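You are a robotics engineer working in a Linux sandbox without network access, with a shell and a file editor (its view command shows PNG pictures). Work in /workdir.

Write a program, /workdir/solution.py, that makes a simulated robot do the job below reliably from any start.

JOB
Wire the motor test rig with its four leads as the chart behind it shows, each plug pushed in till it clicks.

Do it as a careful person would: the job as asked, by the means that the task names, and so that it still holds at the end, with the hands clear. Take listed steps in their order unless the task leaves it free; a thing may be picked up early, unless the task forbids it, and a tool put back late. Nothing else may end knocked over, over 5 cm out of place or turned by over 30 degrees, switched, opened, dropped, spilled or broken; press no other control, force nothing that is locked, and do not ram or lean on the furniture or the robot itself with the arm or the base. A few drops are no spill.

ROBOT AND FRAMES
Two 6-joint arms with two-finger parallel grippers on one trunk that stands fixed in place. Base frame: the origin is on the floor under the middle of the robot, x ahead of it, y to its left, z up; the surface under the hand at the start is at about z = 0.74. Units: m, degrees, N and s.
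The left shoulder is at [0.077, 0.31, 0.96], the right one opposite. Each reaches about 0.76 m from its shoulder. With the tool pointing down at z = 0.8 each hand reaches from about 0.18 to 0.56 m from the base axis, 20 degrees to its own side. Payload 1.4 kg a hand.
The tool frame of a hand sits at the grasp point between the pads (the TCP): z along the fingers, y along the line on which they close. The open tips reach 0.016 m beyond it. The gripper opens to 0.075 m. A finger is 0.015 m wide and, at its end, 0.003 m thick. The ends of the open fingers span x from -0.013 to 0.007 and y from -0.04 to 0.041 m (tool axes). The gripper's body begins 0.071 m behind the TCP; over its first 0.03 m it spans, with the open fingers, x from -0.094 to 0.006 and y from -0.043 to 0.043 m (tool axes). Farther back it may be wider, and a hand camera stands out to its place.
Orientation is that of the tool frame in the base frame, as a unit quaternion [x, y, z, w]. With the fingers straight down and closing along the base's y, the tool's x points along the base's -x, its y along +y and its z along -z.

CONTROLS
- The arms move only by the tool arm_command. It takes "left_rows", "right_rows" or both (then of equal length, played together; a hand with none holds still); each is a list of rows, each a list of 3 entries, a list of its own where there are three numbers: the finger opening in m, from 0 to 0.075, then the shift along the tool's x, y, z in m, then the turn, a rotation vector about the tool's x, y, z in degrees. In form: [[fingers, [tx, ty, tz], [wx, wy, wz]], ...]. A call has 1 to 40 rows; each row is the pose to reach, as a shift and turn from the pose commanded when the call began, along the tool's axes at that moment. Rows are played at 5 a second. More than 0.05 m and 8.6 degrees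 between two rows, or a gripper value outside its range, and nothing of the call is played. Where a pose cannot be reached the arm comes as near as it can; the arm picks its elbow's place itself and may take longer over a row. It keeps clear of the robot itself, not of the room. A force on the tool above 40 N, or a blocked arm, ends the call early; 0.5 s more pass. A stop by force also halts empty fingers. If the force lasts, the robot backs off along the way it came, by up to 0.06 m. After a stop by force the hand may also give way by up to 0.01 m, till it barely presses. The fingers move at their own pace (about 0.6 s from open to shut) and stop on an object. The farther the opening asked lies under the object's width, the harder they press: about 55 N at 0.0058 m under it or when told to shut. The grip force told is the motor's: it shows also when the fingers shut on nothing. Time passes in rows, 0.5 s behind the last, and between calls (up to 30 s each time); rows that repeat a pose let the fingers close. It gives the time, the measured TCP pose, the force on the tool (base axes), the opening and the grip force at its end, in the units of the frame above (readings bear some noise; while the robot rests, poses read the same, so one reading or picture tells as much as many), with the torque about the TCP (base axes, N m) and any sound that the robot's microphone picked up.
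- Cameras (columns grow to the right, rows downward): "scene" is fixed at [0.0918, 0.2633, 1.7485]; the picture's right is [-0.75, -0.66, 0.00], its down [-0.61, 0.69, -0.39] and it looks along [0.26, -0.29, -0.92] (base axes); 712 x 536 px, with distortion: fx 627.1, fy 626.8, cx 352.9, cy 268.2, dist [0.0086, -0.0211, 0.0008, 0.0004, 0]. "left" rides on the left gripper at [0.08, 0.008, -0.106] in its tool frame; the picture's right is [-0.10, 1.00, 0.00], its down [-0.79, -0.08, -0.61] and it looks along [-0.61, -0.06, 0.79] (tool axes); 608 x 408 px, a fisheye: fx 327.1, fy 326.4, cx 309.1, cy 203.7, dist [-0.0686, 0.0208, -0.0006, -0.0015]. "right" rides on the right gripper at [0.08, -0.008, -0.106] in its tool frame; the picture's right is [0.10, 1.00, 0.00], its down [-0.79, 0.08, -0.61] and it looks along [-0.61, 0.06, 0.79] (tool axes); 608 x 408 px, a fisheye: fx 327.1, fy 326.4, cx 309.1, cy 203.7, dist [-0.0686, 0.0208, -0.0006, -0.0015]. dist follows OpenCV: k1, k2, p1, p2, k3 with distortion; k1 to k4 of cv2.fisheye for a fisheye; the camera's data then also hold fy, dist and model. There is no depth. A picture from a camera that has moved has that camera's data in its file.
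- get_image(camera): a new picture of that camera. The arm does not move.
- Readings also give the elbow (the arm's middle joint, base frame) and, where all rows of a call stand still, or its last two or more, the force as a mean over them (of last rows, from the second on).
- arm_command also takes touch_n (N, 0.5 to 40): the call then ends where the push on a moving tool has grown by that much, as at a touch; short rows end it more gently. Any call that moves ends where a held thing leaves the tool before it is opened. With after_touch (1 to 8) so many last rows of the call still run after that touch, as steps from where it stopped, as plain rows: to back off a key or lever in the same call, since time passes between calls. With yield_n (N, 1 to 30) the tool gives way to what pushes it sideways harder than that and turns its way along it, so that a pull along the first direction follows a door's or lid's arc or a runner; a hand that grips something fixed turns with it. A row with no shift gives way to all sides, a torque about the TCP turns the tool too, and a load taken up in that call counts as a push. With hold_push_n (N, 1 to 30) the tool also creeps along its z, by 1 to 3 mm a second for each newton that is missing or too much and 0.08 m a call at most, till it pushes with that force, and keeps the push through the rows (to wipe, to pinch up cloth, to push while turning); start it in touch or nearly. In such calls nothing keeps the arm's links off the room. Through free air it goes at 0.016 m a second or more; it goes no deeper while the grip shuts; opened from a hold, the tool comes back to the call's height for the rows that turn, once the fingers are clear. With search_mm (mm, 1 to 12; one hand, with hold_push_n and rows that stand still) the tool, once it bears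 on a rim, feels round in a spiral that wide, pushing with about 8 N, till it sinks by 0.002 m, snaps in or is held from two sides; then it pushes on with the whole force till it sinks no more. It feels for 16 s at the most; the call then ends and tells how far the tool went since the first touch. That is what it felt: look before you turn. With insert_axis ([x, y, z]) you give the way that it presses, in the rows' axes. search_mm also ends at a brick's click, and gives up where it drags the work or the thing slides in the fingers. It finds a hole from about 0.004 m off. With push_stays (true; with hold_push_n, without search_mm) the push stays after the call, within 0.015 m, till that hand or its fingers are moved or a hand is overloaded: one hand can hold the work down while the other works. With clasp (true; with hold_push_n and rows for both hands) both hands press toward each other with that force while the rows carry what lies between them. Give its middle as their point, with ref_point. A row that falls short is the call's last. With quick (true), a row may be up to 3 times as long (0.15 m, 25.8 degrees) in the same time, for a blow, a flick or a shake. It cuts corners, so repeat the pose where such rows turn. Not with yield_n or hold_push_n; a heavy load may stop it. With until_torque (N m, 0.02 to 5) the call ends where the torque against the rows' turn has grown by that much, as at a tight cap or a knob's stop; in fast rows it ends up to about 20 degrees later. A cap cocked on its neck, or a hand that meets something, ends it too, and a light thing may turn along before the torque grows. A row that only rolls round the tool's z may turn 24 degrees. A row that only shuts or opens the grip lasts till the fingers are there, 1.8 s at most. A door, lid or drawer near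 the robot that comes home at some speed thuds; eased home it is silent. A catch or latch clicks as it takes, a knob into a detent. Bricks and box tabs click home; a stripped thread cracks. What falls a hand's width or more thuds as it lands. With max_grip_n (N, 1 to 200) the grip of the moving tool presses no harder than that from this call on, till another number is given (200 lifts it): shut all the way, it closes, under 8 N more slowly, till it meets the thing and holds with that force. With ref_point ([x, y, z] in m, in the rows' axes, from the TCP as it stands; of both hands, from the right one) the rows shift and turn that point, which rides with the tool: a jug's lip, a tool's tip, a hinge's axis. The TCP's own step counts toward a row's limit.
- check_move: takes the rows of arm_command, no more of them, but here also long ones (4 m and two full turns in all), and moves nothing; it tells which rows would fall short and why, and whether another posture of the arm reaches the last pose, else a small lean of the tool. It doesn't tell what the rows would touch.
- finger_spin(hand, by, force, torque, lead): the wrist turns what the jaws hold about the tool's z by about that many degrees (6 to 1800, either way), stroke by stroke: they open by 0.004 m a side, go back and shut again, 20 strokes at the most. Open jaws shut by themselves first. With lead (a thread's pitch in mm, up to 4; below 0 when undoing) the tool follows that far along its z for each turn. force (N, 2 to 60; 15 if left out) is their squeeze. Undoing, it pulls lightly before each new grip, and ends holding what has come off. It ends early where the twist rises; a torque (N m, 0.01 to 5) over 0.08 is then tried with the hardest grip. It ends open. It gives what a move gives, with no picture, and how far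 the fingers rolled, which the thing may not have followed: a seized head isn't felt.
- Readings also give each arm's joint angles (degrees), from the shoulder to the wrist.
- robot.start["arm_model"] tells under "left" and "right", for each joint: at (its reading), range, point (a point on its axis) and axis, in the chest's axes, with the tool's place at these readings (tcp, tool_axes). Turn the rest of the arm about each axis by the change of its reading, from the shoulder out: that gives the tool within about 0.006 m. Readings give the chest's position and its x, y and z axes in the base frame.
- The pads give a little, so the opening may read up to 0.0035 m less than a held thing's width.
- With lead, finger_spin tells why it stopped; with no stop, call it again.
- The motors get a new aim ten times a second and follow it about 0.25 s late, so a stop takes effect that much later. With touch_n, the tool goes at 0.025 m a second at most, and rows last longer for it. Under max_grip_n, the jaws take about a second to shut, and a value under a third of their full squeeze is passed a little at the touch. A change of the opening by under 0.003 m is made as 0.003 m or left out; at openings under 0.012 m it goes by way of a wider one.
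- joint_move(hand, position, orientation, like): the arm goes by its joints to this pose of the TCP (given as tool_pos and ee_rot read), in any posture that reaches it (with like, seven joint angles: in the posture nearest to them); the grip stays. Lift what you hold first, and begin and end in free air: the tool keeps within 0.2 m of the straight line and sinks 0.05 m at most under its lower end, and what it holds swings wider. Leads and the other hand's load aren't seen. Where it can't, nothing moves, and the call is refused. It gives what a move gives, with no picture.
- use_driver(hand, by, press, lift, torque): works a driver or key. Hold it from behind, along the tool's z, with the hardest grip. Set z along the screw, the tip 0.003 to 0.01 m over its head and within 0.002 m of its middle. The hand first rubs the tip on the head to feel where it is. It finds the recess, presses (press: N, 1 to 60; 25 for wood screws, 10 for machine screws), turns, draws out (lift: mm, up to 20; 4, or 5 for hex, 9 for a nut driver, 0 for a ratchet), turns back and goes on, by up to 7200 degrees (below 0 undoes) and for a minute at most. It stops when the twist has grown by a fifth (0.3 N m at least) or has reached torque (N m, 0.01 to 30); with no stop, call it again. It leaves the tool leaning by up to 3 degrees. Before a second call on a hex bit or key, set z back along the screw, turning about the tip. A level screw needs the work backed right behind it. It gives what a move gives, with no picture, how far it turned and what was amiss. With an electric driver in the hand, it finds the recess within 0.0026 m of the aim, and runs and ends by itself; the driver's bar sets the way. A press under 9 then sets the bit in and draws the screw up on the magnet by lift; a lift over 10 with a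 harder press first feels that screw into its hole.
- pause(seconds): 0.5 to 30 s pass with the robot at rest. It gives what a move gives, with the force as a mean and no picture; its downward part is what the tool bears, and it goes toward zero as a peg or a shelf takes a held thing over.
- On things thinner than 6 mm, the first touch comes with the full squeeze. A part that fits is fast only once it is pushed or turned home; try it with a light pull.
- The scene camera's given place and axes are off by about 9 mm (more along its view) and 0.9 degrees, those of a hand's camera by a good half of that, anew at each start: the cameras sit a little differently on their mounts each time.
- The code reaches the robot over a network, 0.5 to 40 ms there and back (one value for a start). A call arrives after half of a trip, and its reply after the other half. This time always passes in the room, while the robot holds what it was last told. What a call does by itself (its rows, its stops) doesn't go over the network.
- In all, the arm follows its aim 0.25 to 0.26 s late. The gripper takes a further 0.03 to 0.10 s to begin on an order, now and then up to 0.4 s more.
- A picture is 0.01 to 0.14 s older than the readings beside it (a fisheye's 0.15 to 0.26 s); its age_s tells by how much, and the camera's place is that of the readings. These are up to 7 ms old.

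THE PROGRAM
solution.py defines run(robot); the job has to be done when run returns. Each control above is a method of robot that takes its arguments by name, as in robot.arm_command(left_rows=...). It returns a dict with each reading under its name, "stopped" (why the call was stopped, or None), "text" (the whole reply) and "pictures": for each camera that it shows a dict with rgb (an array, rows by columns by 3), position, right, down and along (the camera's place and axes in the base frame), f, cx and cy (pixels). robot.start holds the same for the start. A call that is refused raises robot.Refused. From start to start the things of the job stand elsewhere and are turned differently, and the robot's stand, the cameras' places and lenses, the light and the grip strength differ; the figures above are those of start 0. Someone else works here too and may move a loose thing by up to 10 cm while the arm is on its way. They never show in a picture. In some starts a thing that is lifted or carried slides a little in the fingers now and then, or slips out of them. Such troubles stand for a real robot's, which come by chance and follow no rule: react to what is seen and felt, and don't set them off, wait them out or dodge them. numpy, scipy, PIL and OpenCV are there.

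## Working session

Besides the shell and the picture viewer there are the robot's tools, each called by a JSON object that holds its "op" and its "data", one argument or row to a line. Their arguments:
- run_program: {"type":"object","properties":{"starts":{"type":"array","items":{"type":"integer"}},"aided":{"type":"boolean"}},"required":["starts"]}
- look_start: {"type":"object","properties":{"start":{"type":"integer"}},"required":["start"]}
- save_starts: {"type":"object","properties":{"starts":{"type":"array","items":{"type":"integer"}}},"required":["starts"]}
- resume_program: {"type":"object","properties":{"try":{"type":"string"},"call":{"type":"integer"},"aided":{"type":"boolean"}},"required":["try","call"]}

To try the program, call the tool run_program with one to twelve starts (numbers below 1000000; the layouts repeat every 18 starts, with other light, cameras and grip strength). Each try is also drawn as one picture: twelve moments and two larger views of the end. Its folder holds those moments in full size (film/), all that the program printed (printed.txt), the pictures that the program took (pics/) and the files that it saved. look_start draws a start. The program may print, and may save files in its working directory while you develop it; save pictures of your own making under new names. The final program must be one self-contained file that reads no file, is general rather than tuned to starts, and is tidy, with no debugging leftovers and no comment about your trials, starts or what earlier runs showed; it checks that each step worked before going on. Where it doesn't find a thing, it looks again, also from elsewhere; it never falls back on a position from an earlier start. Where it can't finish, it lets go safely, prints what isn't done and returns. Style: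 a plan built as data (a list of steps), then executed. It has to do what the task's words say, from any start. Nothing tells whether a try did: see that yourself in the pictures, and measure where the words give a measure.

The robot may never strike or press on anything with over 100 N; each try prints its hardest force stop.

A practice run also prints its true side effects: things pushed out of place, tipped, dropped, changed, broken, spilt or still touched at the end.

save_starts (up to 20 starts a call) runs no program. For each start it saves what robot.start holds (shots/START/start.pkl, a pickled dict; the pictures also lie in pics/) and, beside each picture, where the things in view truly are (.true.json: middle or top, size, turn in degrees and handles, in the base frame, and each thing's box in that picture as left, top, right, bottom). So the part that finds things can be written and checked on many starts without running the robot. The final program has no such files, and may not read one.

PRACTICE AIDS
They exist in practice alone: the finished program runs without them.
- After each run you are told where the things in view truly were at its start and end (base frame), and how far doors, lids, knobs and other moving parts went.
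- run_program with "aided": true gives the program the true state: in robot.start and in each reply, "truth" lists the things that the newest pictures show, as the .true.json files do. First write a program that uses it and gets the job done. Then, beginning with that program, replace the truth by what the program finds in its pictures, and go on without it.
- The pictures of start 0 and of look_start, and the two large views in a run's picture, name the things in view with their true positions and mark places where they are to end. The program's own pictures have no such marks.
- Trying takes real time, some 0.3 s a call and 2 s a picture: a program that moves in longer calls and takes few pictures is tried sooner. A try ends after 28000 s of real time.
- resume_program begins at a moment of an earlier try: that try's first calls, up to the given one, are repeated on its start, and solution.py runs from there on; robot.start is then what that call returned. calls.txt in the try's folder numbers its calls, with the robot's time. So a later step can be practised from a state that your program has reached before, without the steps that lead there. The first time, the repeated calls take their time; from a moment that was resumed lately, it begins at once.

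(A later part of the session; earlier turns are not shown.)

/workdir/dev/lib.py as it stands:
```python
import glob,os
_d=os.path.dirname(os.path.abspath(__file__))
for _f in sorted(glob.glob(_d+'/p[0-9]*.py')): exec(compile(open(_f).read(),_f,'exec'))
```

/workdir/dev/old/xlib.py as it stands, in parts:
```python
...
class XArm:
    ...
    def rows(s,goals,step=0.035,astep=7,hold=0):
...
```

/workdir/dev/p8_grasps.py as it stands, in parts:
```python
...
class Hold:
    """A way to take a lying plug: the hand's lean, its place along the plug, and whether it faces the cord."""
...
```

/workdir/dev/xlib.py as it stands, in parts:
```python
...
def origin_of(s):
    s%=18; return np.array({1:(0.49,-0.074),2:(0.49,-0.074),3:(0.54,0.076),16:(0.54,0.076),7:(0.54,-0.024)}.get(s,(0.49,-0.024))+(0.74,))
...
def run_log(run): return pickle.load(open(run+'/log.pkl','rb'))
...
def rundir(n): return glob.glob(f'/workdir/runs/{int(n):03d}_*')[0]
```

{"op": "run_program", "data": {
  "starts": [0,2,3,4],
  "aided": true
}}

```text
start 0: the program ran to its end; ended at 854 s after 496 calls; force stops 0; side effects: none; picture: runs/017_start0/film.png
truly, at the start (base frame, m): red lead middle [0.333, 0.035, 0.743]; red lead plug middle [0.436, 0.068, 0.745], turned -87.0 degrees; red lead plug middle [0.438, 0.01, 0.745], turned -87.0 degrees; red lead middle [0.285, -0.237, 0.743]; red lead plug middle [0.392, -0.221, 0.745], turned -97.0 degrees; red lead plug middle [0.385, -0.279, 0.745], turned -97.0 degrees; blue lead middle [0.269, -0.138, 0.743]; blue lead plug middle [0.37, -0.094, 0.746], turned -82.0 degrees; blue lead plug middle [0.379, -0.152, 0.746], turned -82.0 degrees; black lead middle [0.272, 0.209, 0.743]; black lead plug middle [0.38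, 0.202, 0.745], turned -110.0 degrees; black lead plug middle [0.361, 0.147, 0.745], turned -109.0 degrees; arm board middle [0.397, -0.425, 0.748], turned -90.0 degrees; orange motor arm middle [0.3, -0.423, 0.771], turned -88.0 degrees; blue motor arm middle [0.365, -0.423, 0.771], turned -89.0 degrees; orange motor arm middle [0.429, -0.423, 0.771], turned -91.0 degrees
truly, at the end (base frame, m): red lead middle [0.39, 0.119, 0.77]; red lead plug middle [0.477, 0.051, 0.782], turned -91.0 degrees; red lead plug middle [0.477, 0.185, 0.782], turned -89.0 degrees; red lead middle [0.387, 0.053, 0.754]; red lead plug middle [0.463, -0.013, 0.746], turned -142.0 degrees; red lead plug middle [0.474, 0.006, 0.781], turned -107.0 degrees; blue lead middle [0.381, 0.02, 0.764]; blue lead plug middle [0.479, 0.11, 0.782], turned -89.0 degrees; blue lead plug middle [0.476, -0.054, 0.782], turned -89.0 degrees; black lead middle [0.381, -0.194, 0.77]; black lead plug middle [0.477, -0.23, 0.782], turned -90.0 degrees; black lead plug middle [0.477, -0.155, 0.782], turned -88.0 degrees; orange motor arm middle [0.3, -0.423, 0.771], turned -88.0 degrees; blue motor arm middle [0.365, -0.423, 0.771], turned -89.0 degrees; orange motor arm middle [0.429, -0.423, 0.771], turned -91.0 degrees; arm board middle [0.397, -0.425, 0.748], turned -90.0 degrees
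Not done: the left hand didn't get where it was sent
calls 496 t 854 cpu 59 setbacks 4 dabs 39 snaps 7

start 2: the program ran to its end; ended at 964 s after 536 calls; force stops 1, the hardest at 40 N; side effects: none; picture: runs/017_start2/film.png
truly, at the start (base frame, m): red lead middle [0.271, 0.01, 0.743]; red lead plug middle [0.379, 0.015, 0.745], turned -102.0 degrees; red lead plug middle [0.368, -0.037, 0.745], turned -100.0 degrees; red lead middle [0.25, -0.212, 0.743]; red lead plug middle [0.356, -0.23, 0.745], turned -115.0 degrees; red lead plug middle [0.331, -0.283, 0.745], turned -115.0 degrees; blue lead middle [0.29, -0.077, 0.743]; blue lead plug middle [0.397, -0.107, 0.746], turned -119.0 degrees; blue lead plug middle [0.366, -0.156, 0.746], turned -122.0 degrees; black lead middle [0.315, 0.134, 0.743]; black lead plug middle [0.42, 0.159, 0.745], turned -92.0 degrees; black lead plug middle [0.418, 0.101, 0.745], turned -92.0 degrees; arm board middle [0.397, -0.475, 0.748], turned -90.0 degrees; orange motor arm middle [0.3, -0.473, 0.771], turned -88.0 degrees; blue motor arm middle [0.365, -0.473, 0.771], turned -89.0 degrees; orange motor arm middle [0.429, -0.473, 0.771], turned -91.0 degrees
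truly, at the end (base frame, m): red lead middle [0.39, 0.069, 0.771]; red lead plug middle [0.477, 0.002, 0.782], turned -91.0 degrees; red lead plug middle [0.477, 0.135, 0.782], turned -89.0 degrees; red lead middle [0.325, -0.152, 0.749]; red lead plug middle [0.417, -0.2, 0.745], turned -131.0 degrees; red lead plug middle [0.416, -0.183, 0.76], turned -95.0 degrees; blue lead middle [0.38, -0.021, 0.767]; blue lead plug middle [0.479, 0.06, 0.782], turned -90.0 degrees; blue lead plug middle [0.479, -0.104, 0.782], turned -90.0 degrees; black lead middle [0.344, -0.175, 0.748]; black lead plug middle [0.378, -0.198, 0.75], turned 128.0 degrees; black lead plug middle [0.392, -0.285, 0.745], turned -136.0 degrees; orange motor arm middle [0.3, -0.473, 0.771], turned -88.0 degrees; blue motor arm middle [0.363, -0.474, 0.771], turned -88.0 degrees; arm board middle [0.397, -0.475, 0.748], turned -90.0 degrees; orange motor arm middle [0.431, -0.474, 0.771], turned -92.0 degrees
Not done: the motor lead isn't in STAND IN
Not done: the left hand didn't get where it was sent
/p6_arm.py", line 188, in play
    if not self.send(commands + commands[-1:] * rest):
           ~~~~~~~~~^^^^^^^^^^^^^^^^^^^^^^^^^^^^^^^^^
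  File "/workdir/dev/p6_arm.py", line 169, in send
    reply = self.robot.arm_command(**{self.side + "_rows": rows})
  File "/workdir/dev/xlib.py", line 25, in call
    r=getattr(s.robot,name)(**kw); s.n+=1
           ~~~~~~~~~~~~^^
Refused: row 12 steps farther than a row can; nothing moved

calls 535 t 964 cpu 84 setbacks 8 dabs 28 snaps 5

start 3: the program ran to its end; ended at 683 s after 367 calls; force stops 1, the hardest at 40 N; side effects: none; picture: runs/017_start3/film.png
truly, at the start (base frame, m): red lead middle [0.359, 0.077, 0.746]; red lead plug middle [0.432, 0.157, 0.745], turned -59.0 degrees; red lead plug middle [0.463, 0.108, 0.746], turned -58.0 degrees; red lead middle [0.363, -0.074, 0.743]; red lead plug middle [0.471, -0.078, 0.745], turned -107.0 degrees; red lead plug middle [0.454, -0.133, 0.745], turned -107.0 degrees; blue lead middle [0.361, 0.041, 0.743]; blue lead plug middle [0.473, 0.052, 0.746], turned -97.0 degrees; blue lead plug middle [0.46, -0.003, 0.746], turned -98.0 degrees; black lead middle [0.374, 0.216, 0.743]; black lead plug middle [0.467, 0.271, 0.745], turned -75.0 degrees; black lead plug middle [0.482, 0.215, 0.745], turned -75.0 degrees; orange motor arm middle [0.35, -0.323, 0.771], turned -88.0 degrees; arm board middle [0.447, -0.325, 0.748], turned -90.0 degrees; blue motor arm middle [0.415, -0.323, 0.771], turned -89.0 degrees; spare anticlockwise propeller middle [0.08, 0.543, 0.606], turned 0.0 degrees
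truly, at the end (base frame, m): red lead middle [0.404, 0.241, 0.755]; red lead plug middle [0.338, 0.346, 0.745], turned 13.0 degrees; red lead plug middle [0.527, 0.285, 0.782], turned -90.0 degrees; red lead middle [0.361, -0.091, 0.743]; red lead plug middle [0.46, -0.028, 0.745], turned -73.0 degrees; red lead plug middle [0.466, -0.139, 0.745], turned -97.0 degrees; blue lead middle [0.435, 0.133, 0.752]; blue lead plug middle [0.529, 0.21, 0.782], turned -90.0 degrees; blue lead plug middle [0.521, 0.015, 0.746], turned -144.0 degrees; black lead middle [0.401, 0.036, 0.758]; black lead plug middle [0.405, 0.199, 0.747], turned -27.0 degrees; black lead plug middle [0.527, -0.054, 0.782], turned -91.0 degrees; arm board middle [0.447, -0.325, 0.748], turned -90.0 degrees; orange motor arm middle [0.35, -0.323, 0.771], turned -88.0 degrees; orange motor arm middle [0.479, -0.323, 0.771], turned -91.0 degrees; blue motor arm middle [0.415, -0.323, 0.771], turned -89.0 degrees
Not done: the right arm was stopped
Not done: the right arm was stopped
Not done: the signal lead isn't in DRIVER SIGNAL
Not done: the left hand didn't get where it was sent
v/p6_arm.py", line 188, in play
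    if not self.send(commands + commands[-1:] * rest):
           ~~~~~~~~~^^^^^^^^^^^^^^^^^^^^^^^^^^^^^^^^^
  File "/workdir/dev/p6_arm.py", line 169, in send
    reply = self.robot.arm_command(**{self.side + "_rows": rows})
  File "/workdir/dev/xlib.py", line 25, in call
    r=getattr(s.robot,name)(**kw); s.n+=1
           ~~~~~~~~~~~~^^
Refused: row 8 steps farther than a row can; nothing moved

calls 366 t 682 cpu 36 setbacks 9 dabs 25 snaps 3

start 4: the program ran to its end; ended at 1176 s after 657 calls; force stops 0; side effects: none; picture: runs/017_start4/film.png
truly, at the start (base frame, m): red lead middle [0.269, 0.047, 0.743]; red lead plug middle [0.376, 0.066, 0.745], turned -95.0 degrees; red lead plug middle [0.37, 0.008, 0.745], turned -95.0 degrees; red lead middle [0.283, -0.194, 0.745]; red lead plug middle [0.388, -0.194, 0.746], turned -105.0 degrees; red lead plug middle [0.383, -0.228, 0.745], turned -94.0 degrees; blue lead middle [0.308, -0.118, 0.743]; blue lead plug middle [0.398, -0.051, 0.746], turned -66.0 degrees; blue lead plug middle [0.417, -0.105, 0.746], turned -70.0 degrees; black lead middle [0.271, 0.2, 0.743]; black lead plug middle [0.379, 0.209, 0.745], turned -100.0 degrees; black lead plug middle [0.368, 0.152, 0.745], turned -100.0 degrees; arm board middle [0.397, -0.425, 0.748], turned -90.0 degrees; orange motor arm middle [0.3, -0.423, 0.771], turned -88.0 degrees; blue motor arm middle [0.365, -0.423, 0.771], turned -89.0 degrees; orange motor arm middle [0.429, -0.423, 0.771], turned -91.0 degrees
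truly, at the end (base frame, m): red lead middle [0.39, 0.119, 0.771]; red lead plug middle [0.477, 0.051, 0.782], turned -90.0 degrees; red lead plug middle [0.477, 0.185, 0.782], turned -90.0 degrees; red lead middle [0.373, 0.013, 0.762]; red lead plug middle [0.412, -0.079, 0.747], turned -162.0 degrees; red lead plug middle [0.476, 0.002, 0.781], turned -91.0 degrees; blue lead middle [0.387, 0.034, 0.764]; blue lead plug middle [0.479, 0.11, 0.782], turned -90.0 degrees; blue lead plug middle [0.478, -0.054, 0.782], turned -90.0 degrees; black lead middle [0.381, -0.193, 0.769]; black lead plug middle [0.477, -0.229, 0.782], turned -92.0 degrees; black lead plug middle [0.477, -0.154, 0.781], turned -90.0 degrees; orange motor arm middle [0.3, -0.423, 0.771], turned -88.0 degrees; blue motor arm middle [0.365, -0.423, 0.771], turned -89.0 degrees; orange motor arm middle [0.429, -0.423, 0.771], turned -91.0 degrees; arm board middle [0.397, -0.425, 0.748], turned -90.0 degrees
Not done: the power lead isn't in DRIVER POWER
calls 657 t 1176 cpu 83 setbacks 16 dabs 27 snaps 7
```

```bash
cd /workdir; sed -i 's|^def rundir(n).*|def rundir(n):\n    n=str(n); a,b=(n.split(".")+["*"])[:2]\n    return glob.glob(f"/workdir/runs/{int(a):03d}_start{b}")[0]|' dev/xlib.py
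cat > dev/brief.sh <<'E'
#!/bin/bash
grep -E "grasp|setback|!|Error|seat|relay" /workdir/runs/$1/notes.txt | grep -v "  snap" | sed -e 's/Hold(pitch=/H(/; s/along=//; s/, price=[0-9.]*, backward=/ /; s/False//; s/socket=//; s/ lead//; s/stopped in row/row/; s/; the commanded pose is now the measured one//' | cut -c1-${2:-130}
E
chmod +x dev/brief.sh; for s in 0 2 3 4; do echo == $s; dev/brief.sh 017_start$s; done
```

```text
== 0
6 grasp motor right at(-116,167,-20) H(38, -0.0238 ) op0.041 as0 cost0.41 DRIVER MOTOR
50 grasp motor right at(-109,59,62) H(38, -0.0238 ) op0.041 as0 cost0.92 STAND IN
57 setback why=the plug isn't where it was seen
71 grasp motor right at(-109,59,63) H(32, -0.0228 ) op0.041 as0 cost0.92 STAND IN
80 setback why=the plug isn't where it was seen
94 grasp motor left at(-109,59,62) H(0, -0.015 ) op0.029 as0 cost0.94 to(-76,-20,0) STAND IN
118 grasp motor right at(-67,0,40) H(25, -0.02 ) op0.041 as0 cost0.54 to(-46,-20,0) STAND IN
143 grasp motor right at(-39,-13,27) H(25, -0.02 ) op0.041 as0 cost0.54 to(-46,-80,0) STAND IN
167 grasp motor right at(-15,-61,9) H(38, -0.0238 ) op0.041 as0 cost0.31 STAND IN
253 grasp supply right at(-38,91,5) H(38, -0.0238 ) op0.041 as0 cost0.06 METER IN
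282 grasp supply left at(-15,25,1) H(38, -0.0238 ) op0.034 as0 cost0.33 SUPPLY OUT
   !317 row 10 (left hand): the arm was blocked snap
323 grasp signal left at(-107,-67,10) H(38, -0.0238 ) op0.032 as0 cost0.15 THROTTLE OUT
364 grasp signal left at(-110,-96,-69) H(38, -0.0238 ) op0.032 as0 cost0.10 DRIVER SIGNAL
395 grasp power right at(-91,-256,-8) H(32, -0.0228 ) op0.041 as0 cost0.66 METER OUT
439 grasp power left at(-38,-45,-46) H(25, -0.044 ) op0.028 as0 cost1.54 to(-61,-65,0) DRIVER POWER
470 grasp power left at(-17,-9,-44) H(25, -0.044 ) op0.016 as0 cost488.97 to(-46,-95,0) DRIVER POWER
471 setback why=the left hand didn't get where it was sent
475 grasp power left at(-15,-9,-41) H(44, -0.0245 ) op0.029 as0 cost497.83 DRIVER POWER
492 setback why=the fingers don't hold the plug as they should
== 2
6 grasp motor right at(-59,174,-2) H(38, -0.0238 ) op0.041 as0 cost0.24 DRIVER MOTOR
   !35 row 10 (right hand): the arm was blocked snap
55 grasp motor right at(-123,77,72) H(32, -0.0228 ) op0.041 as0 cost0.43 STAND IN
62 setback why=the plug isn't where it was seen
81 grasp motor right at(-123,77,73) H(38, -0.0238 ) op0.034 as0 cost0.55 STAND IN
89 setback why=the plug isn't where it was seen
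108 grasp motor right at(-123,77,72) H(0, -0.015 ) op0.041 as0 cost0.62 to(-106,85,0) STAND IN
131 grasp motor left at(-119,75,60) H(0, -0.015 ) op0.041 as0 cost0.60 to(-106,85,0) STAND IN
151 grasp motor left at(-45,100,14) H(25, -0.02 ) op0.041 as0 cost0.58 to(-46,40,0) STAND IN
   !152  thud
153 setback why=the plug isn't where it was seen
157 grasp motor right at(-16,-25,1) H(25, -0.044 ) op0.028 as0 cost0.79 to(-53,-92,-60) STAND IN
   !184  pop
199 grasp motor right at(-101,-246,-23) H(0, -0.015 ) op0.041 as0 cost0.57 to(-68,-227,-60) STAND IN
   !200  thud
217 grasp supply right at(-110,18,-37) H(25, -0.044 ) op0.021 as0 cost0.69 to(-76,40,0) METER IN
239 grasp supply left at(-78,40,-3) H(38, -0.0238 ) op0.041 as0 cost0.08 METER IN
271 grasp supply left at(-32,-33,-27) H(38, -0.0238 ) op0.034 as0 cost0.32 SUPPLY OUT
285 setback why=the plug doesn't sit well in the fingers
295 grasp supply left at(-25,-30,-29) H(32, -0.0228 ) op0.041 as0 cost0.26 SUPPLY OUT
   !350 row 10 (left hand): the arm was blocked 
   !352 row 10 (left hand): the arm was blocked 
   !378 row 10 (left hand): the arm was blocked 
   !380 row 10 (left hand): the arm was blocked 
400 grasp signal left at(-82,-39,-24) H(38, -0.0238 ) op0.032 as0 cost0.12 THROTTLE OUT
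435 grasp signal left at(-108,-82,-62) H(38, -0.0238 ) op0.020 as0 cost0.48 DRIVER SIGNAL
470 grasp power right at(-144,-218,-35) H(0, -0.015 ) op0.034 as0 cost0.75 to(-46,-80,0) METER OUT
   !487 row 1 (right hand): the force on the tool passed its limit at 40 N (the readings are from after the stop) 
492 grasp power left at(-50,-115,-34) H(38, -0.0238 ) op0.041 as0 cost1.21 METER OUT
495 setback why=the plug isn't where it was seen
500 grasp power right at(-50,-115,-35) H(25, -0.044 ) op0.028 as0 cost1.39 to(-46,40,0) METER OUT
507 setback why=the plug isn't where it was seen
511 grasp power right at(-52,-120,-36) H(25, -0.044 ) op0.028 as0 cost1.38 to(-76,40,0) METER OUT
519 setback why=the plug isn't where it was seen
523 grasp power left at(-57,-133,-39) H(44, -0.0245 ) op0.034 as0 cost1.00 METER OUT
531 setback why=the plug isn't where it was seen
== 3
12 grasp motor left at(-46,142,14) H(38, -0.0238 ) op0.041 as0 cost0.26 DRIVER MOTOR
44 grasp motor right at(-135,69,74) H(38, -0.0238 ) op0.041 as0 cost0.76 STAND IN
59 setback why=the plug doesn't sit well in the fingers
70 grasp motor right at(-133,69,74) H(25, -0.044 ) op0.021 as0 cost0.82 to(-151,85,0) STAND IN
   !95 row 17 (right hand): the arm was blocked (hand on something outside) 
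   !96 row 16 (right hand): the force on the tool passed its limit at 40 N (the readings are from after the stop) 
99 grasp supply left at(-64,38,33) H(38, -0.0238 ) op0.041 as0 cost0.15 SUPPLY OUT
   !124 row 14 (left hand): the arm was blocked 
   !126 row 9 (left hand): the arm was blocked snap
132 grasp signal left at(-57,-26,-9) H(38, -0.0238 ) op0.032 as0 cost0.15 THROTTLE OUT
164 grasp signal left at(-28,-99,-49) H(38, -0.0238 ) op0.032 as0 cost0.06 DRIVER SIGNAL
170 setback why=the plug isn't where it was seen
175 grasp signal left at(-28,-99,-49) H(32, -0.0228 ) op0.032 as0 cost0.20 DRIVER SIGNAL
181 setback why=the plug isn't where it was seen
186 grasp signal left at(-28,-99,-49) H(38, -0.0238 ) op0.032 as0 cost0.06 DRIVER SIGNAL
194 setback why=the plug isn't where it was seen
199 grasp signal left at(-28,-99,-49) H(32, -0.0228 ) op0.032 as0 cost0.19 DRIVER SIGNAL
207 setback why=the plug isn't where it was seen
212 grasp signal left at(-28,-100,-49) H(38, -0.0238 ) op0.032 as0 cost0.07 DRIVER SIGNAL
220 setback why=the plug isn't where it was seen
225 grasp signal left at(-28,-99,-49) H(25, -0.044 ) op0.028 as0 cost0.70 to(-46,-5,0) DRIVER SIGNAL
233 setback why=the plug isn't where it was seen
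238 grasp signal left at(-28,-99,-49) H(44, -0.0245 ) op0.032 as0 cost0.72 DRIVER SIGNAL
244 setback why=the plug isn't where it was seen
249 grasp power left at(-65,-218,-7) H(38, -0.0238 ) op0.041 as0 cost0.22 METER OUT
   !277 row 10 (left hand): the arm was blocked 
   !279 row 10 (left hand): the arm was blocked 
   !295 row 11 (left hand): the arm was blocked 
   !319 row 10 (left hand): the arm was blocked 
   !321 row 10 (left hand): the arm was blocked 
   !335 row 10 (left hand): the arm was blocked 
   !337 row 10 (left hand): the arm was blocked 
   !351 row 10 (left hand): the arm was blocked 
   !353 row 9 (left hand): the arm was blocked 
356 setback why=the plug doesn't sit well in the fingers
== 4
6 grasp motor right at(-108,174,-11) H(38, -0.0238 ) op0.041 as0 cost0.31 DRIVER MOTOR
51 grasp motor right at(-129,76,73) H(32, -0.0228 ) op0.041 as0 cost0.61 STAND IN
57 setback why=the plug isn't where it was seen
76 grasp motor right at(-129,76,73) H(0, -0.015 ) op0.041 as0 cost0.69 to(-121,85,0) STAND IN
   !97  thud
99 grasp motor right at(-34,-10,11) H(38, -0.0238 ) op0.041 as0 cost0.28 STAND IN
117 setback why=the plug doesn't sit well in the fingers
127 grasp motor right at(-32,-11,14) H(44, -0.0245 ) op0.041 as0 cost0.44 STAND IN
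142 setback why=the plug doesn't sit well in the fingers
155 grasp motor right at(-29,-11,16) H(38, -0.0238 ) op0.041 as0 cost0.28 STAND IN
169 setback why=the plug doesn't sit well in the fingers
180 grasp motor right at(-28,-13,16) H(32, -0.0228 ) op0.041 as0 cost0.29 STAND IN
196 setback why=the plug doesn't sit well in the fingers
207 grasp motor right at(-27,-15,16) H(44, -0.0245 ) op0.041 as0 cost0.43 STAND IN
275 grasp supply right at(-104,27,-27) H(25, -0.044 ) op0.028 as0 cost0.65 to(-76,55,0) METER IN
295 grasp supply right at(-77,57,-1) H(38, -0.0238 ) op0.041 as0 cost0.08 METER IN
334 grasp supply left at(-28,-30,-25) H(32, -0.0228 ) op0.041 as0 cost0.33 SUPPLY OUT
363 grasp signal left at(-77,-36,15) H(38, -0.0238 ) op0.032 as0 cost0.16 THROTTLE OUT
390 grasp signal left at(-64,-82,-51) H(38, -0.0238 ) op0.032 as0 cost0.08 DRIVER SIGNAL
420 grasp power right at(-93,-204,-4) H(0, -0.015 ) op0.034 as0 cost1.06 to(-76,-95,0) METER OUT
446 grasp power left at(-82,-98,-1) H(25, -0.044 ) op0.016 as0 cost1.10 to(-61,-65,0) METER OUT
472 grasp power left at(-66,-97,-39) H(25, -0.044 ) op0.028 as0 cost1.01 to(-91,-110,0) METER OUT
480 setback why=the plug isn't where it was seen
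485 grasp power left at(-53,-78,-6) H(25, -0.044 ) op0.016 as0 cost1.56 to(-61,55,0) METER OUT
492 setback why=the plug isn't where it was seen
497 grasp power right at(-52,-78,-7) H(0, -0.043 ) op0.022 as0.0035 cost1.60 to(-46,40,0) METER OUT
507 setback why=the plug isn't where it was seen
511 grasp power left at(-55,-75,-5) H(25, -0.044 ) op0.021 as0 cost1.36 to(-46,40,0) METER OUT
526 setback why=the fingers don't hold the plug as they should
531 grasp power left at(-47,-84,-14) H(38, -0.0238 ) op0.029 as0 cost0.32 METER OUT
560 grasp power right at(-54,-54,-58) H(0, -0.038 True) op0.021 as0 cost1.16 to(-63,-72,-30) DRIVER POWER
565 setback why=the plug isn't where it was seen
569 grasp power left at(-57,-59,-69) H(25, -0.044 ) op0.022 as-0.0035 cost4.00 to(-46,-65,0) DRIVER POWER
578 setback why=the plug isn't where it was seen
583 grasp power right at(-54,-58,-68) H(0, -0.038 True) op0.022 as0.0035 cost4.00 to(-78,-72,-30) DRIVER POWER
591 setback why=the plug isn't where it was seen
595 grasp power left at(-60,-62,-72) H(25, -0.044 ) op0.022 as-0.0035 cost2.76 to(-61,-65,0) DRIVER POWER
604 setback why=the plug isn't where it was seen
609 grasp power left at(-58,-60,-70) H(25, -0.044 ) op0.022 as-0.0035 cost2.76 to(-46,-65,0) DRIVER POWER
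619 setback why=the plug isn't where it was seen
624 grasp power right at(-57,-58,-69) H(0, -0.038 True) op0.022 as-0.0035 cost3.84 to(-63,-57,-30) DRIVER POWER
630 setback why=the plug isn't where it was seen
634 grasp power right at(-56,-57,-69) H(0, -0.038 True) op0.028 as0 cost2.59 to(-93,-57,-30) DRIVER POWER
647 setback why=the right hand didn't get where it was sent
```

```bash
cd /workdir && awk '$1>=36 && $1<=118' runs/017_start0/notes.txt | cut -c1-190; cd dev; python show.py 17.0 "[52,54,57,73,76]" crop
```

```text
36 press force=24 heard=snap [ 0.4 -0.6  0.2] [ 0.5 -0.2  0.4] m11 T[ 0.5 -0.2 -1. ] 0 89
41 survey m14 sup(-38,34,2) sup(-40,90,4)
43 survey m10 sup(-38,34,1) sup(-40,90,2)
45 survey m16 sup(-38,35,2) sup(-40,90,4)
47 survey m16 sup(-37,34,4) sig(-101,-125,10) sig(-109,-68,9) sup(-41,91,5)
50 survey m15 mot(-109,59,62) pow(-91,-256,-7) sup(-39,36,9) sig(-101,-125,10) sig(-109,-69,9) sup(-41,91,5) pow(-84,-198,-7)
50 grasp motor lead right at(-109,59,62) Hold(pitch=38, along=-0.0238, price=0.0, backward=False) op0.041 as0 cost0.92 socket=STAND IN
52 lying m12 moved[-1.6 -3.1  0.4] [ 0.5  1.5 -0.6] tool[-0.9  0.8 -0.8] [-2.3 -8.1 67. ] T[ 0.5  1.7 -3. ] -1 87 sh0.55
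55 lying m11 moved[-0.3  0.1  0. ] [-0.1 -0.3  0.5] tool[ 0.2 -0.2 -0.3] [ 2.6 -0.9 16.3] T[ 0.4  1.3 -2.5] -1 87 sh0.33
57 lying m11 moved[-0. -0.  0.] [ 0.1 -0.  -0. ] tool[ 0.5 -0.3 -0. ] [ 0.2 -0.6  3.7] T[ 0.5  1.3 -2.5] -1 87 sh0.24
57 setback why=the plug isn't where it was seen
62 survey m14 sup(-37,35,5) sig(-101,-125,10) sig(-109,-68,10) sup(-41,91,5)
64 survey m5 sup(-36,35,3) sig(-101,-125,10) sig(-109,-67,10) sup(-41,91,5)
66 survey m15 sup(-37,34,2) sig(-101,-125,10) sig(-109,-67,10) sup(-40,90,4)
68 survey m15 sup(-37,34,4) sig(-100,-125,10) sig(-109,-68,9) sup(-41,90,5)
71 survey m15 mot(-109,59,63) pow(-91,-256,-8) sup(-38,36,9) sig(-100,-125,10) sig(-109,-69,9) sup(-41,90,5) pow(-84,-198,-7)
71 grasp motor lead right at(-109,59,63) Hold(pitch=32, along=-0.0228, price=0.08, backward=False) op0.041 as0 cost0.92 socket=STAND IN
73 lying m15 moved[-2.2 -3.5  0.9] [ 0.4  0.7 -0.8] tool[-0.4  0.5 -2. ] [-4.3 -5.  70.8] T[ 0.4  1.2 -2.9] -0 86 sh0.63
78 lying m10 moved[-0.8 -0.5  0.3] [-0.4 -0.8  1. ] tool[ 0.   0.3 -0. ] [-2.   0.5 11.1] T[ 0.1  0.4 -1.8] -0 86 sh0.35
80 lying m9 moved[ 0.  -0.  -0.1] [-0.1 -0.   0. ] tool[-0.   0.2  0. ] [-2.   0.4  2.6] T[ 0.   0.4 -1.8] -0 87 sh0.29
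80 setback why=the plug isn't where it was seen
85 survey m15 sup(-37,34,5) sig(-101,-125,10) sig(-109,-68,9) sup(-38,91,5)
87 survey m5 sup(-36,34,3) sig(-101,-125,10) sig(-109,-67,10) sup(-38,91,5)
89 survey m15 sup(-37,34,2) sig(-101,-125,10) sig(-109,-67,10) sup(-40,90,4)
91 survey m16 sup(-37,34,5) sig(-101,-125,11) sig(-109,-68,10) sup(-41,91,6)
94 survey m15 mot(-109,59,62) pow(-91,-256,-7) sup(-38,35,8) sig(-101,-125,11) sig(-109,-69,9) sup(-41,91,6) pow(-84,-198,-7)
94 grasp motor lead left at(-109,59,62) Hold(pitch=0, along=-0.015, price=0.02, backward=False) op0.029 as0 cost0.94 to(-76,-20,0) socket=STAND IN
97 lying m12 moved[-2.1 -2.5  0.2] [-0.3  0.4 -1. ] tool[ 0.3 -0.6 -0.1] [ 2.3 -0.5 78.3] T[-0.3  0.8 -3.2] -1 86 sh0.73
100 lying m7 moved[-4.2 -2.6  0.2] [-0.  -0.4  0.9] tool[ 2.7 -1.4 -0. ] [-1.4  1.  13.9] T[-0.3  0.4 -1.7] -1 86 sh0.77
102 lying m4 moved[-1.9 -1.9  0.1] [ 0.  -0.4  0.9] tool[ 1.2 -0.3 -0.5] [-1.9 -0.1 -1.3] T[-0.2  0.  -0.6] -1 87 sh0.79
106 lying m5 moved[-0.1 -0.1  0.3] [-0.1  0.1 -0. ] tool[ 0.2  0.1 -0. ] [ 0.6  1.2 -0.7] T[-0.3  0.1 -0.6] -1 87 sh0.79
107 grip opening=0.0213
118 survey m15 mot(-67,0,40) sup(-37,35,5) sig(-101,-125,10) sig(-107,-68,11) sup(-41,91,5)
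118 grasp motor lead right at(-67,0,40) Hold(pitch=25, along=-0.02, price=0.0, backward=False) op0.041 as0 cost0.54 to(-46,-20,0) socket=STAND INTraceback (most recent call last):
  File "/workdir/dev/show.py", line 6, in <module>
    e=[e for e in D['log'] if e['n']==n and 'camera' in e][0]; v=load_view(run,e['pic']); v.pose=e['camera']
      ~~~~~~~~~~~~~~~~~~~~~~~~~~~~~~~~~~~~~~~~~~~~~~~~~~~~^^^
IndexError: list index out of range
```

View /workdir/view/a.png

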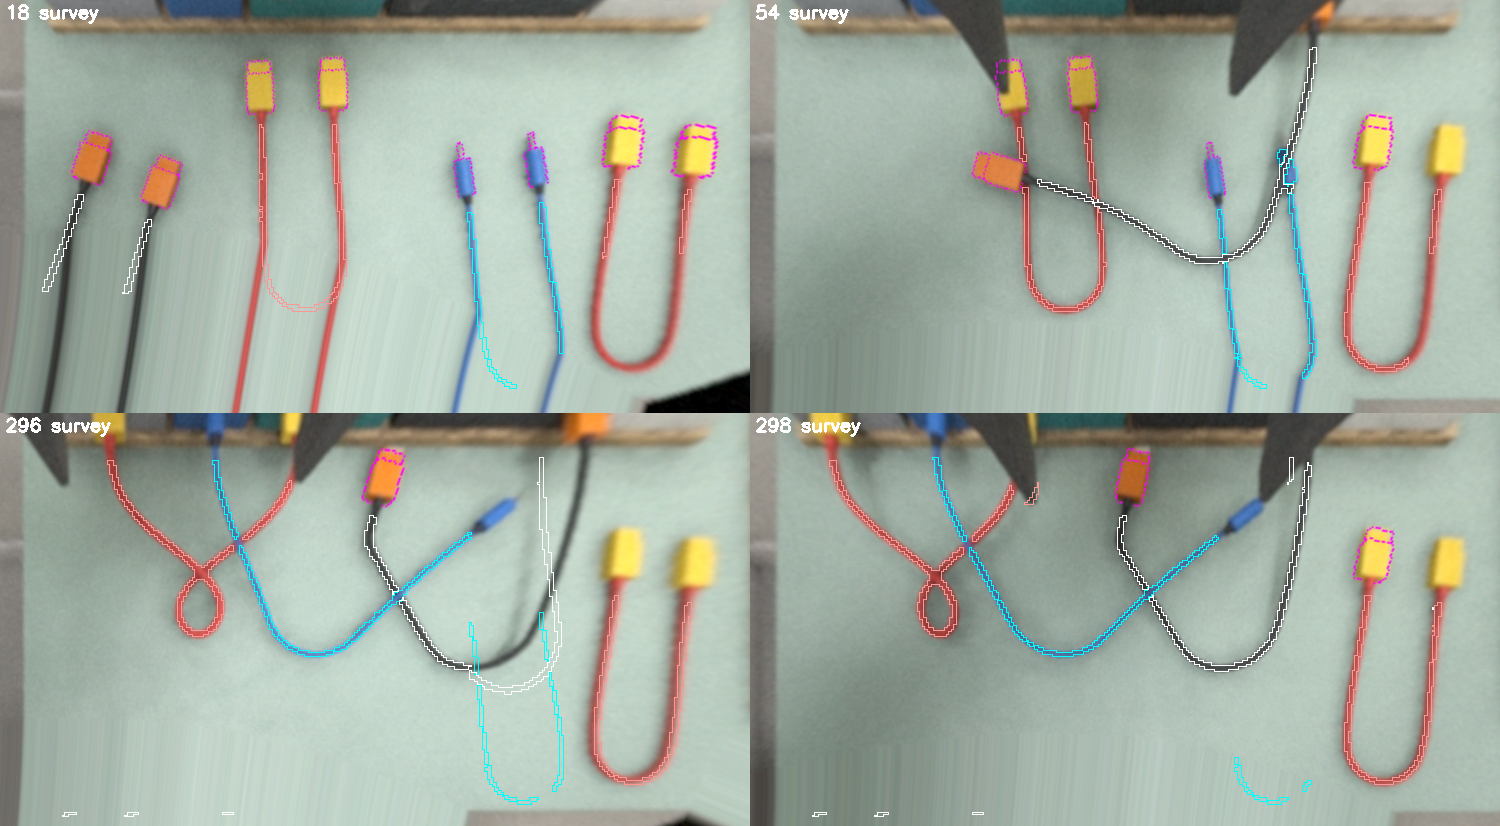

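```bash
cd /workdir/dev; sed -i "s/    e=\[e for e in D\['log'\] if e\['n'\]==n and 'camera' in e\]\[0\];/    e=min([e for e in D['log'] if 'camera' in e],key=lambda e:abs(e['n']-n)); n=e['n'];/" show.py; python show.py 17.0 "[52,55,57,78,100]" crop
```

```text
(no output)
```

View /workdir/view/a.png

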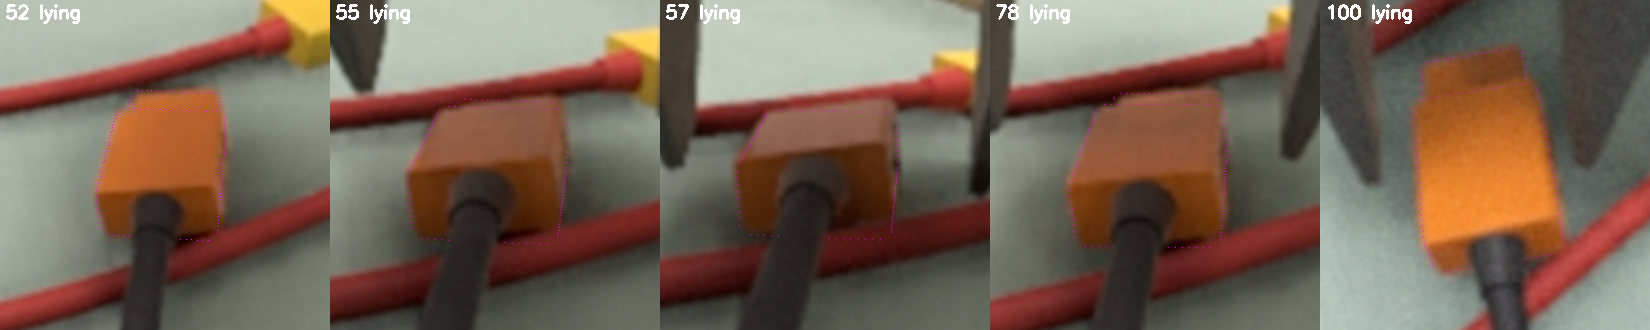

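```bash
cd /workdir/dev; awk '$1>=131 && $1<=200 || /!(152|184|200)/' ../runs/017_start2/notes.txt | cut -c1-150 | grep -v "lying"; python show.py 17.0 "[41,47]" full; cp ../view/a.png ../view/b.png; python show.py 17.2 "[146,151,153,157,178,185]" full; python -c "
import cv2,numpy as np
a=cv2.imread('/workdir/view/a.png'); b=cv2.imread('/workdir/view/b.png'); b=np.hstack([b,b[:,:608]*0]); cv2.imwrite('/workdir/view/a.png',np.vstack([b,a]))"
```

```text
131 survey m16 mot(-119,75,60) sup(-111,17,-37) sig(-114,-88,-32) sig(-84,-38,-28) sup(-122,-1,-25)
131 grasp motor lead left at(-119,75,60) Hold(pitch=0, along=-0.015, price=0.02, backward=False) op0.041 as0 cost0.60 to(-106,85,0) socket=STAND IN
142 grip opening=0.0209
151 survey m18 mot(-45,100,14) sup(-111,17,-38) sig(-113,-88,-33) sig(-83,-38,-28) sup(-122,1,-22)
151 grasp motor lead left at(-45,100,14) Hold(pitch=25, along=-0.02, price=0.0, backward=False) op0.041 as0 cost0.58 to(-46,40,0) socket=STAND IN
   !152  thud
153 setback why=the plug isn't where it was seen
157 survey m17 mot(-16,-25,1) sup(-111,17,-37) sig(-112,-87,-28) sup(-122,-1,-24)
157 grasp motor lead right at(-16,-25,1) Hold(pitch=25, along=-0.044, price=0.15, backward=False) op0.028 as0 cost0.79 to(-53,-92,-60) socket=STAND IN
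172 grip opening=0.0068
181 survey m12 pow(-113,-166,-24) sup(-112,17,-37) sig(-121,-83,-24) sig(-82,-40,-27) sup(-121,2,-26) pow(-145,-215,-25)
183 survey m6 pow(-122,-161,-25) sup(-111,17,-37) sig(-112,-88,-26) sig(-82,-40,-27) sup(-121,1,-24) pow(-146,-215,-25)
   !184  pop
186 survey m18 pow(-122,-161,-25) sup(-111,17,-37) sig(-112,-88,-26) sig(-82,-38,-27) sup(-122,-2,-26) pow(-146,-215,-25)
188 survey m19 pow(-122,-161,-25) sup(-111,17,-37) sig(-111,-87,-26) sig(-82,-39,-27) sup(-122,-2,-25) pow(-146,-215,-25)
191 survey m13 pow(-121,-161,-26) sup(-111,18,-37) sig(-112,-88,-26) sig(-82,-40,-27) sup(-121,2,-27) pow(-137,-218,-25)
194 survey m8 pow(-121,-161,-26) sup(-111,18,-37) sig(-112,-88,-26) sig(-82,-39,-28) sup(-122,-2,-25) pow(-137,-218,-25)
196 survey m8 pow(-122,-162,-26) sup(-111,18,-37) sig(-112,-87,-26) sig(-82,-39,-28) sup(-123,-0,-25) pow(-137,-218,-25)
199 survey m4 mot(-101,-246,-23) pow(-120,-161,-26) sup(-108,22,-28) sig(-111,-88,-26) sig(-82,-39,-27) sup(-120,3,-26) pow(-137,-218,-25)
199 grasp motor lead right at(-101,-246,-23) Hold(pitch=0, along=-0.015, price=0.02, backward=False) op0.041 as0 cost0.57 to(-68,-227,-60) socket=STAN
   !200  thud
```

View /workdir/view/a.png

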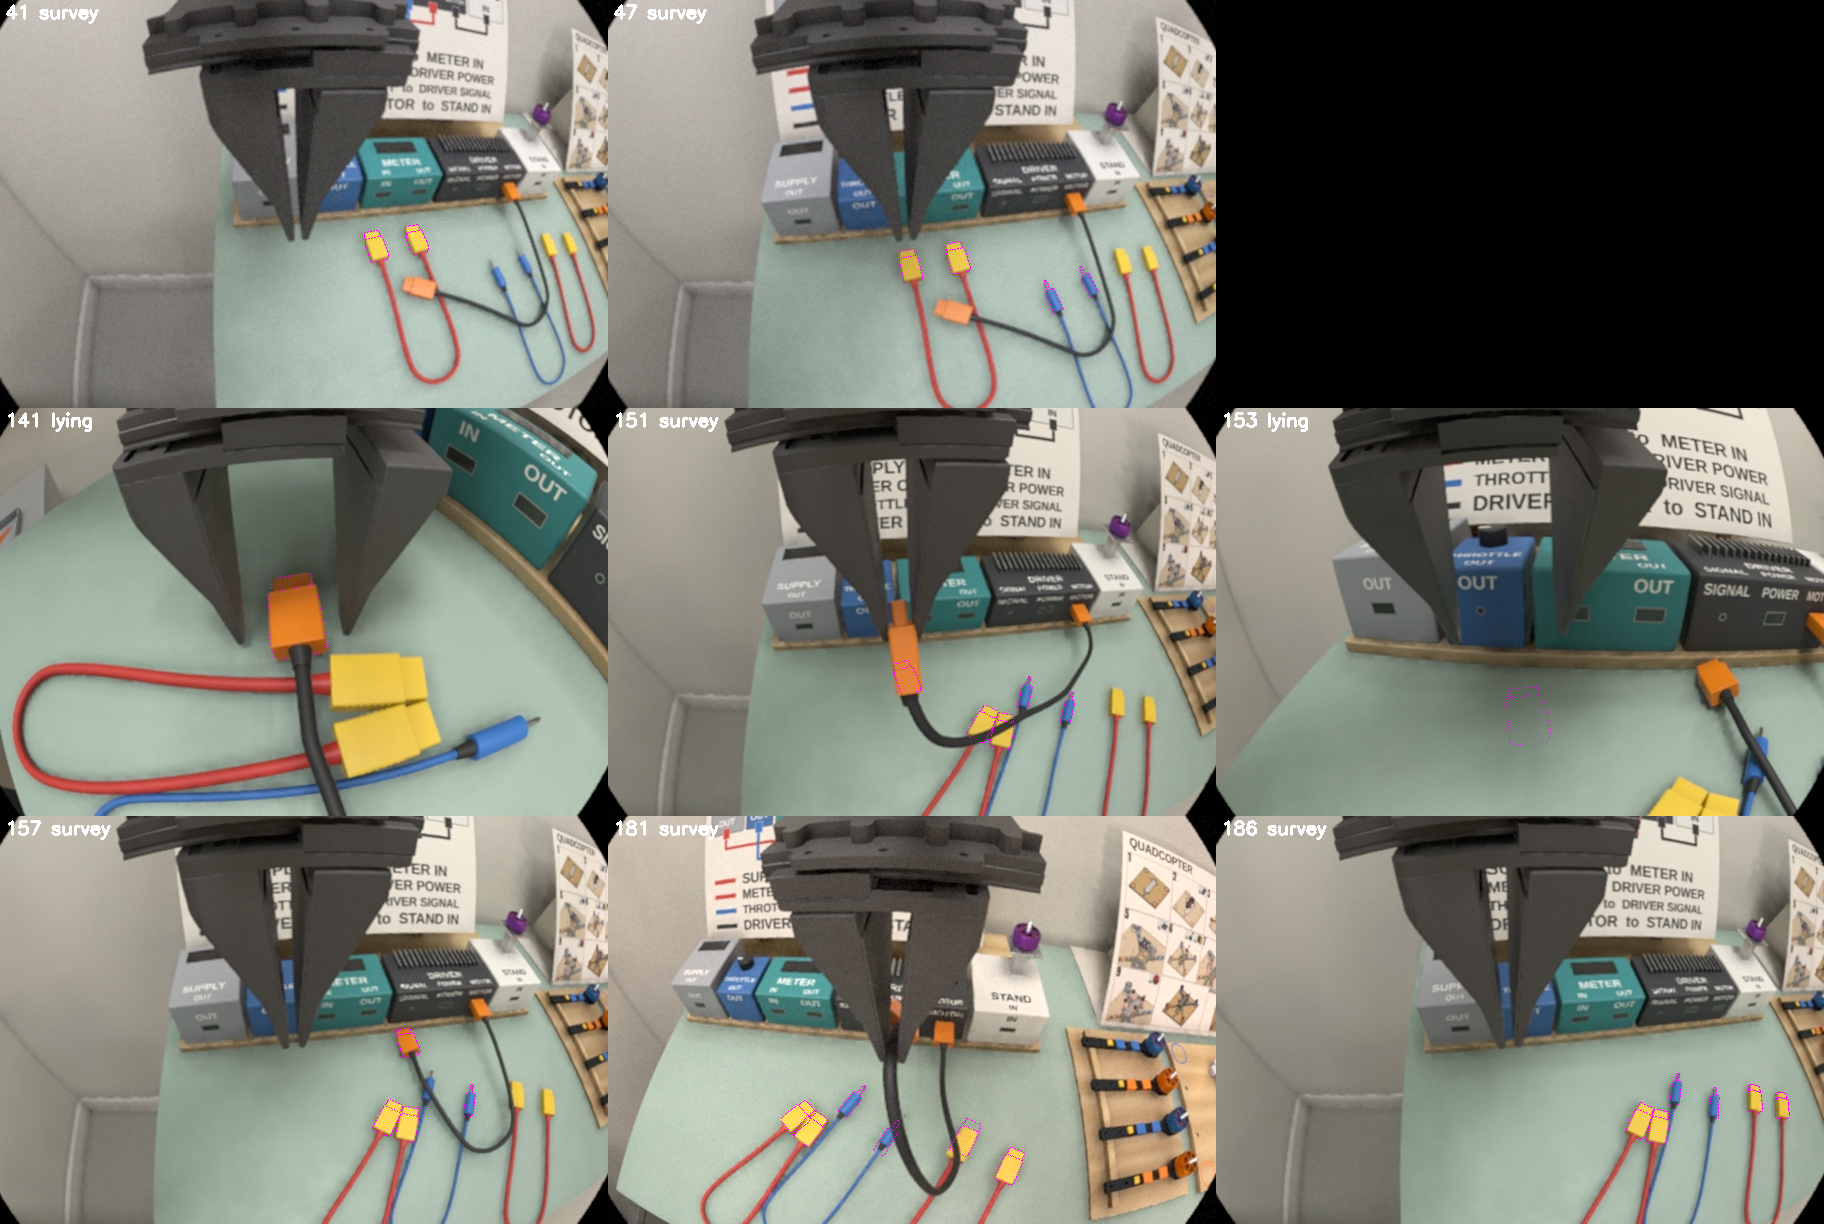

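```bash
cd /workdir/dev; cat > calls.py <<'E'
from xlib import *
run=rundir(sys.argv[1]); D=run_log(run); a,b=int(sys.argv[2]),int(sys.argv[3]); o=origin_of(int(run.split('start')[-1]))
for n in range(a,b+1):
    name,kw,r=D['calls'][n-1]
    if name!='arm_command': continue
    s=list(kw)[0][:-5]; rows=kw[s+'_rows']; R=Rotation.from_quat(r[s+'_ee_rot']).as_matrix()
    print(n,s[0],len(rows),'g%.3f'%rows[0][0],'op%.4f'%r[s+'_opening'],((np.array(r[s+'_tool_pos'])-o)*1000).round(),np.round(np.delete(r[s+'_joint angles'],2)),np.round(r[s+'_ft_force']),(r['stopped'] or '')[:40],r.get('heard',''))
E
python calls.py 17.2 142 150; python calls.py 17.2 172 180; echo; python calls.py 17.3 86 97;echo;  python calls.py 17.2 480 488; python show.py 17.4 "[113,117,142]" crop;  cp ../view/a.png ../view/b.png; python show.py 17.3 "[56,59,170,181,194]" crop;  python -c "
import cv2,numpy as np
a=cv2.imread('/workdir/view/a.png'); b=cv2.imread('/workdir/view/b.png'); b=np.hstack([b,b[:,:660]*0]); cv2.imwrite('/workdir/view/a.png',np.vstack([b,a]))"
```

```text
142 l 4 g0.000 op0.0209 [-129.   64.   21.] [37. 47. 91. 41. 83. 95.] [-2. -1.  3.]  
143 l 6 g0.000 op0.0209 [-131.   65.   42.] [37. 45. 90. 46. 83. 95.] [ 0.  0. -4.]  
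144 l 19 g0.000 op0.0205 [-115.   83.   34.] [39. 52. 76. 50. 90. 39.] [ 2. -1.  3.]  
146 l 6 g0.000 op0.0205 [-120.   82.   21.] [39. 54. 77. 49. 89. 39.] [ 1. -1.  3.]  
147 l 3 g0.000 op0.0205 [-121.   83.   19.] [39. 54. 77. 48. 89. 39.] [ 3. -1.  5.]  
148 l 4 g0.034 op0.0338 [-120.   83.   20.] [39. 54. 77. 48. 89. 39.] [-0. -0.  0.]  
149 l 5 g0.034 op0.0338 [-122.   78.   65.] [40. 49. 75. 55. 89. 39.] [ 2.  0. -4.]  
150 l 12 g0.004 op0.0099 [-146.  115.  231.] [38. 31. 67. 79. 89. 38.] [ 1. -2. -4.]  
172 r 4 g0.000 op0.0068 [-59. -24.  21.] [ 29.  40. 102.  21. 100.  31.] [-1. -1.  3.]  
173 r 6 g0.000 op0.0068 [-60. -24.  54.] [ 29.  36. 100.  26. 100.  31.] [ 0.  1. -4.]  
174 r 18 g0.000 op0.0068 [-75. -55.  36.] [ 29.  40.  98.  43. 114.  90.] [-1.  0.  4.]  
176 r 6 g0.000 op0.0068 [-73. -56.  20.] [ 30.  42.  98.  41. 114.  91.] [1. 1. 3.]  
177 r 3 g0.000 op0.0068 [-74. -58.  19.] [ 30.  42.  99.  40. 114.  91.] [2. 1. 4.]  
178 r 4 g0.021 op0.0213 [-74. -58.  17.] [ 29.  42.  99.  40. 114.  90.] [-1.  1.  4.]  
179 r 5 g0.021 op0.0213 [-80. -57.  62.] [ 30.  36.  98.  48. 114.  91.] [ 1. -1. -5.]  
180 r 19 g0.004 op0.0057 [-152.  -95.  227.] [22. 18. 87. 76. 89. 22.] [-7. -1. -4.]  

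86 r 7 g0.000 op0.0076 [-154.   53.   63.] [ 52.  51.  74.  27.  81. -24.] [-1. -1. -5.]  
87 r 21 g0.000 op0.0076 [-200.  104.   45.] [ 63.  66.  49.  49. 112.  57.] [2. 0. 1.]  
89 r 6 g0.000 op0.0076 [-204.  112.   34.] [ 63.  66.  51.  45. 112.  58.] [2. 1. 3.]  
90 r 3 g0.000 op0.0076 [-200.  115.   31.] [ 63.  67.  50.  45. 112.  58.] [ -6. -14.   2.]  
91 r 3 g0.000 op0.0076 [-202.  116.   32.] [ 63.  66.  50.  44. 112.  58.] [ 7. 14. -1.]  
92 r 3 g0.000 op0.0076 [-203.  115.   32.] [ 63.  66.  51.  44. 112.  58.] [ 7. 13. -1.]  
93 r 4 g0.021 op0.0215 [-204.  114.   32.] [ 63.  66.  51.  45. 112.  58.] [ 5.  7. -1.]  
94 r 5 g0.021 op0.0215 [-216.  100.   63.] [ 64.  62.  50.  52. 112.  59.] [ 3.  2. -4.]  
95 r 40 g0.021 op0.0215 [-226.   71.   21.] [ 63.  81.  23.  75. 112.  56.] [-3. -9.  1.] stopped in row 17 (right hand): the arm  
96 r 40 g0.021 op0.0215 [-202.   64.   35.] [ 60.  77.  28.  72. 109.  53.] [ 6. 10.  2.] stopped in row 16 (right hand): the forc 
97 r 29 g0.021 op0.0215 [-243. -545.  249.] [-31.   7.  95.  73.  90. -33.] [-6.  4. -5.]  

480 r 6 g0.000 op0.0201 [-153. -210.   46.] [ -2.  24. 123.  33.  90.  35.] [-1. -1. -5.]  
481 r 16 g0.000 op0.0201 [-61. -88.  39.] [18. 49. 82. 51. 90. 19.] [-0. -1.  2.]  
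483 r 6 g0.000 op0.0201 [-60. -86.  33.] [18. 50. 82. 50. 90. 19.] [-8. -5.  9.]  
484 r 3 g0.000 op0.0201 [-60. -85.  32.] [18. 50. 82. 50. 89. 19.] [-4. -4. 13.]  
485 r 3 g0.000 op0.0201 [-61. -85.  32.] [18. 50. 82. 50. 89. 19.] [-3. -6. 18.]  
486 r 3 g0.000 op0.0201 [-61. -84.  31.] [18. 50. 83. 49. 89. 19.] [-1. -5. 19.]  
487 r 4 g0.034 op0.0338 [-63. -86.  32.] [18. 50. 83. 50. 89. 19.] [-0. -0.  1.] stopped in row 1 (right hand): the force 
488 r 6 g0.034 op0.0338 [-67. -77.  92.] [20. 43. 80. 58. 89. 20.] [-0. -1. -3.]  
```

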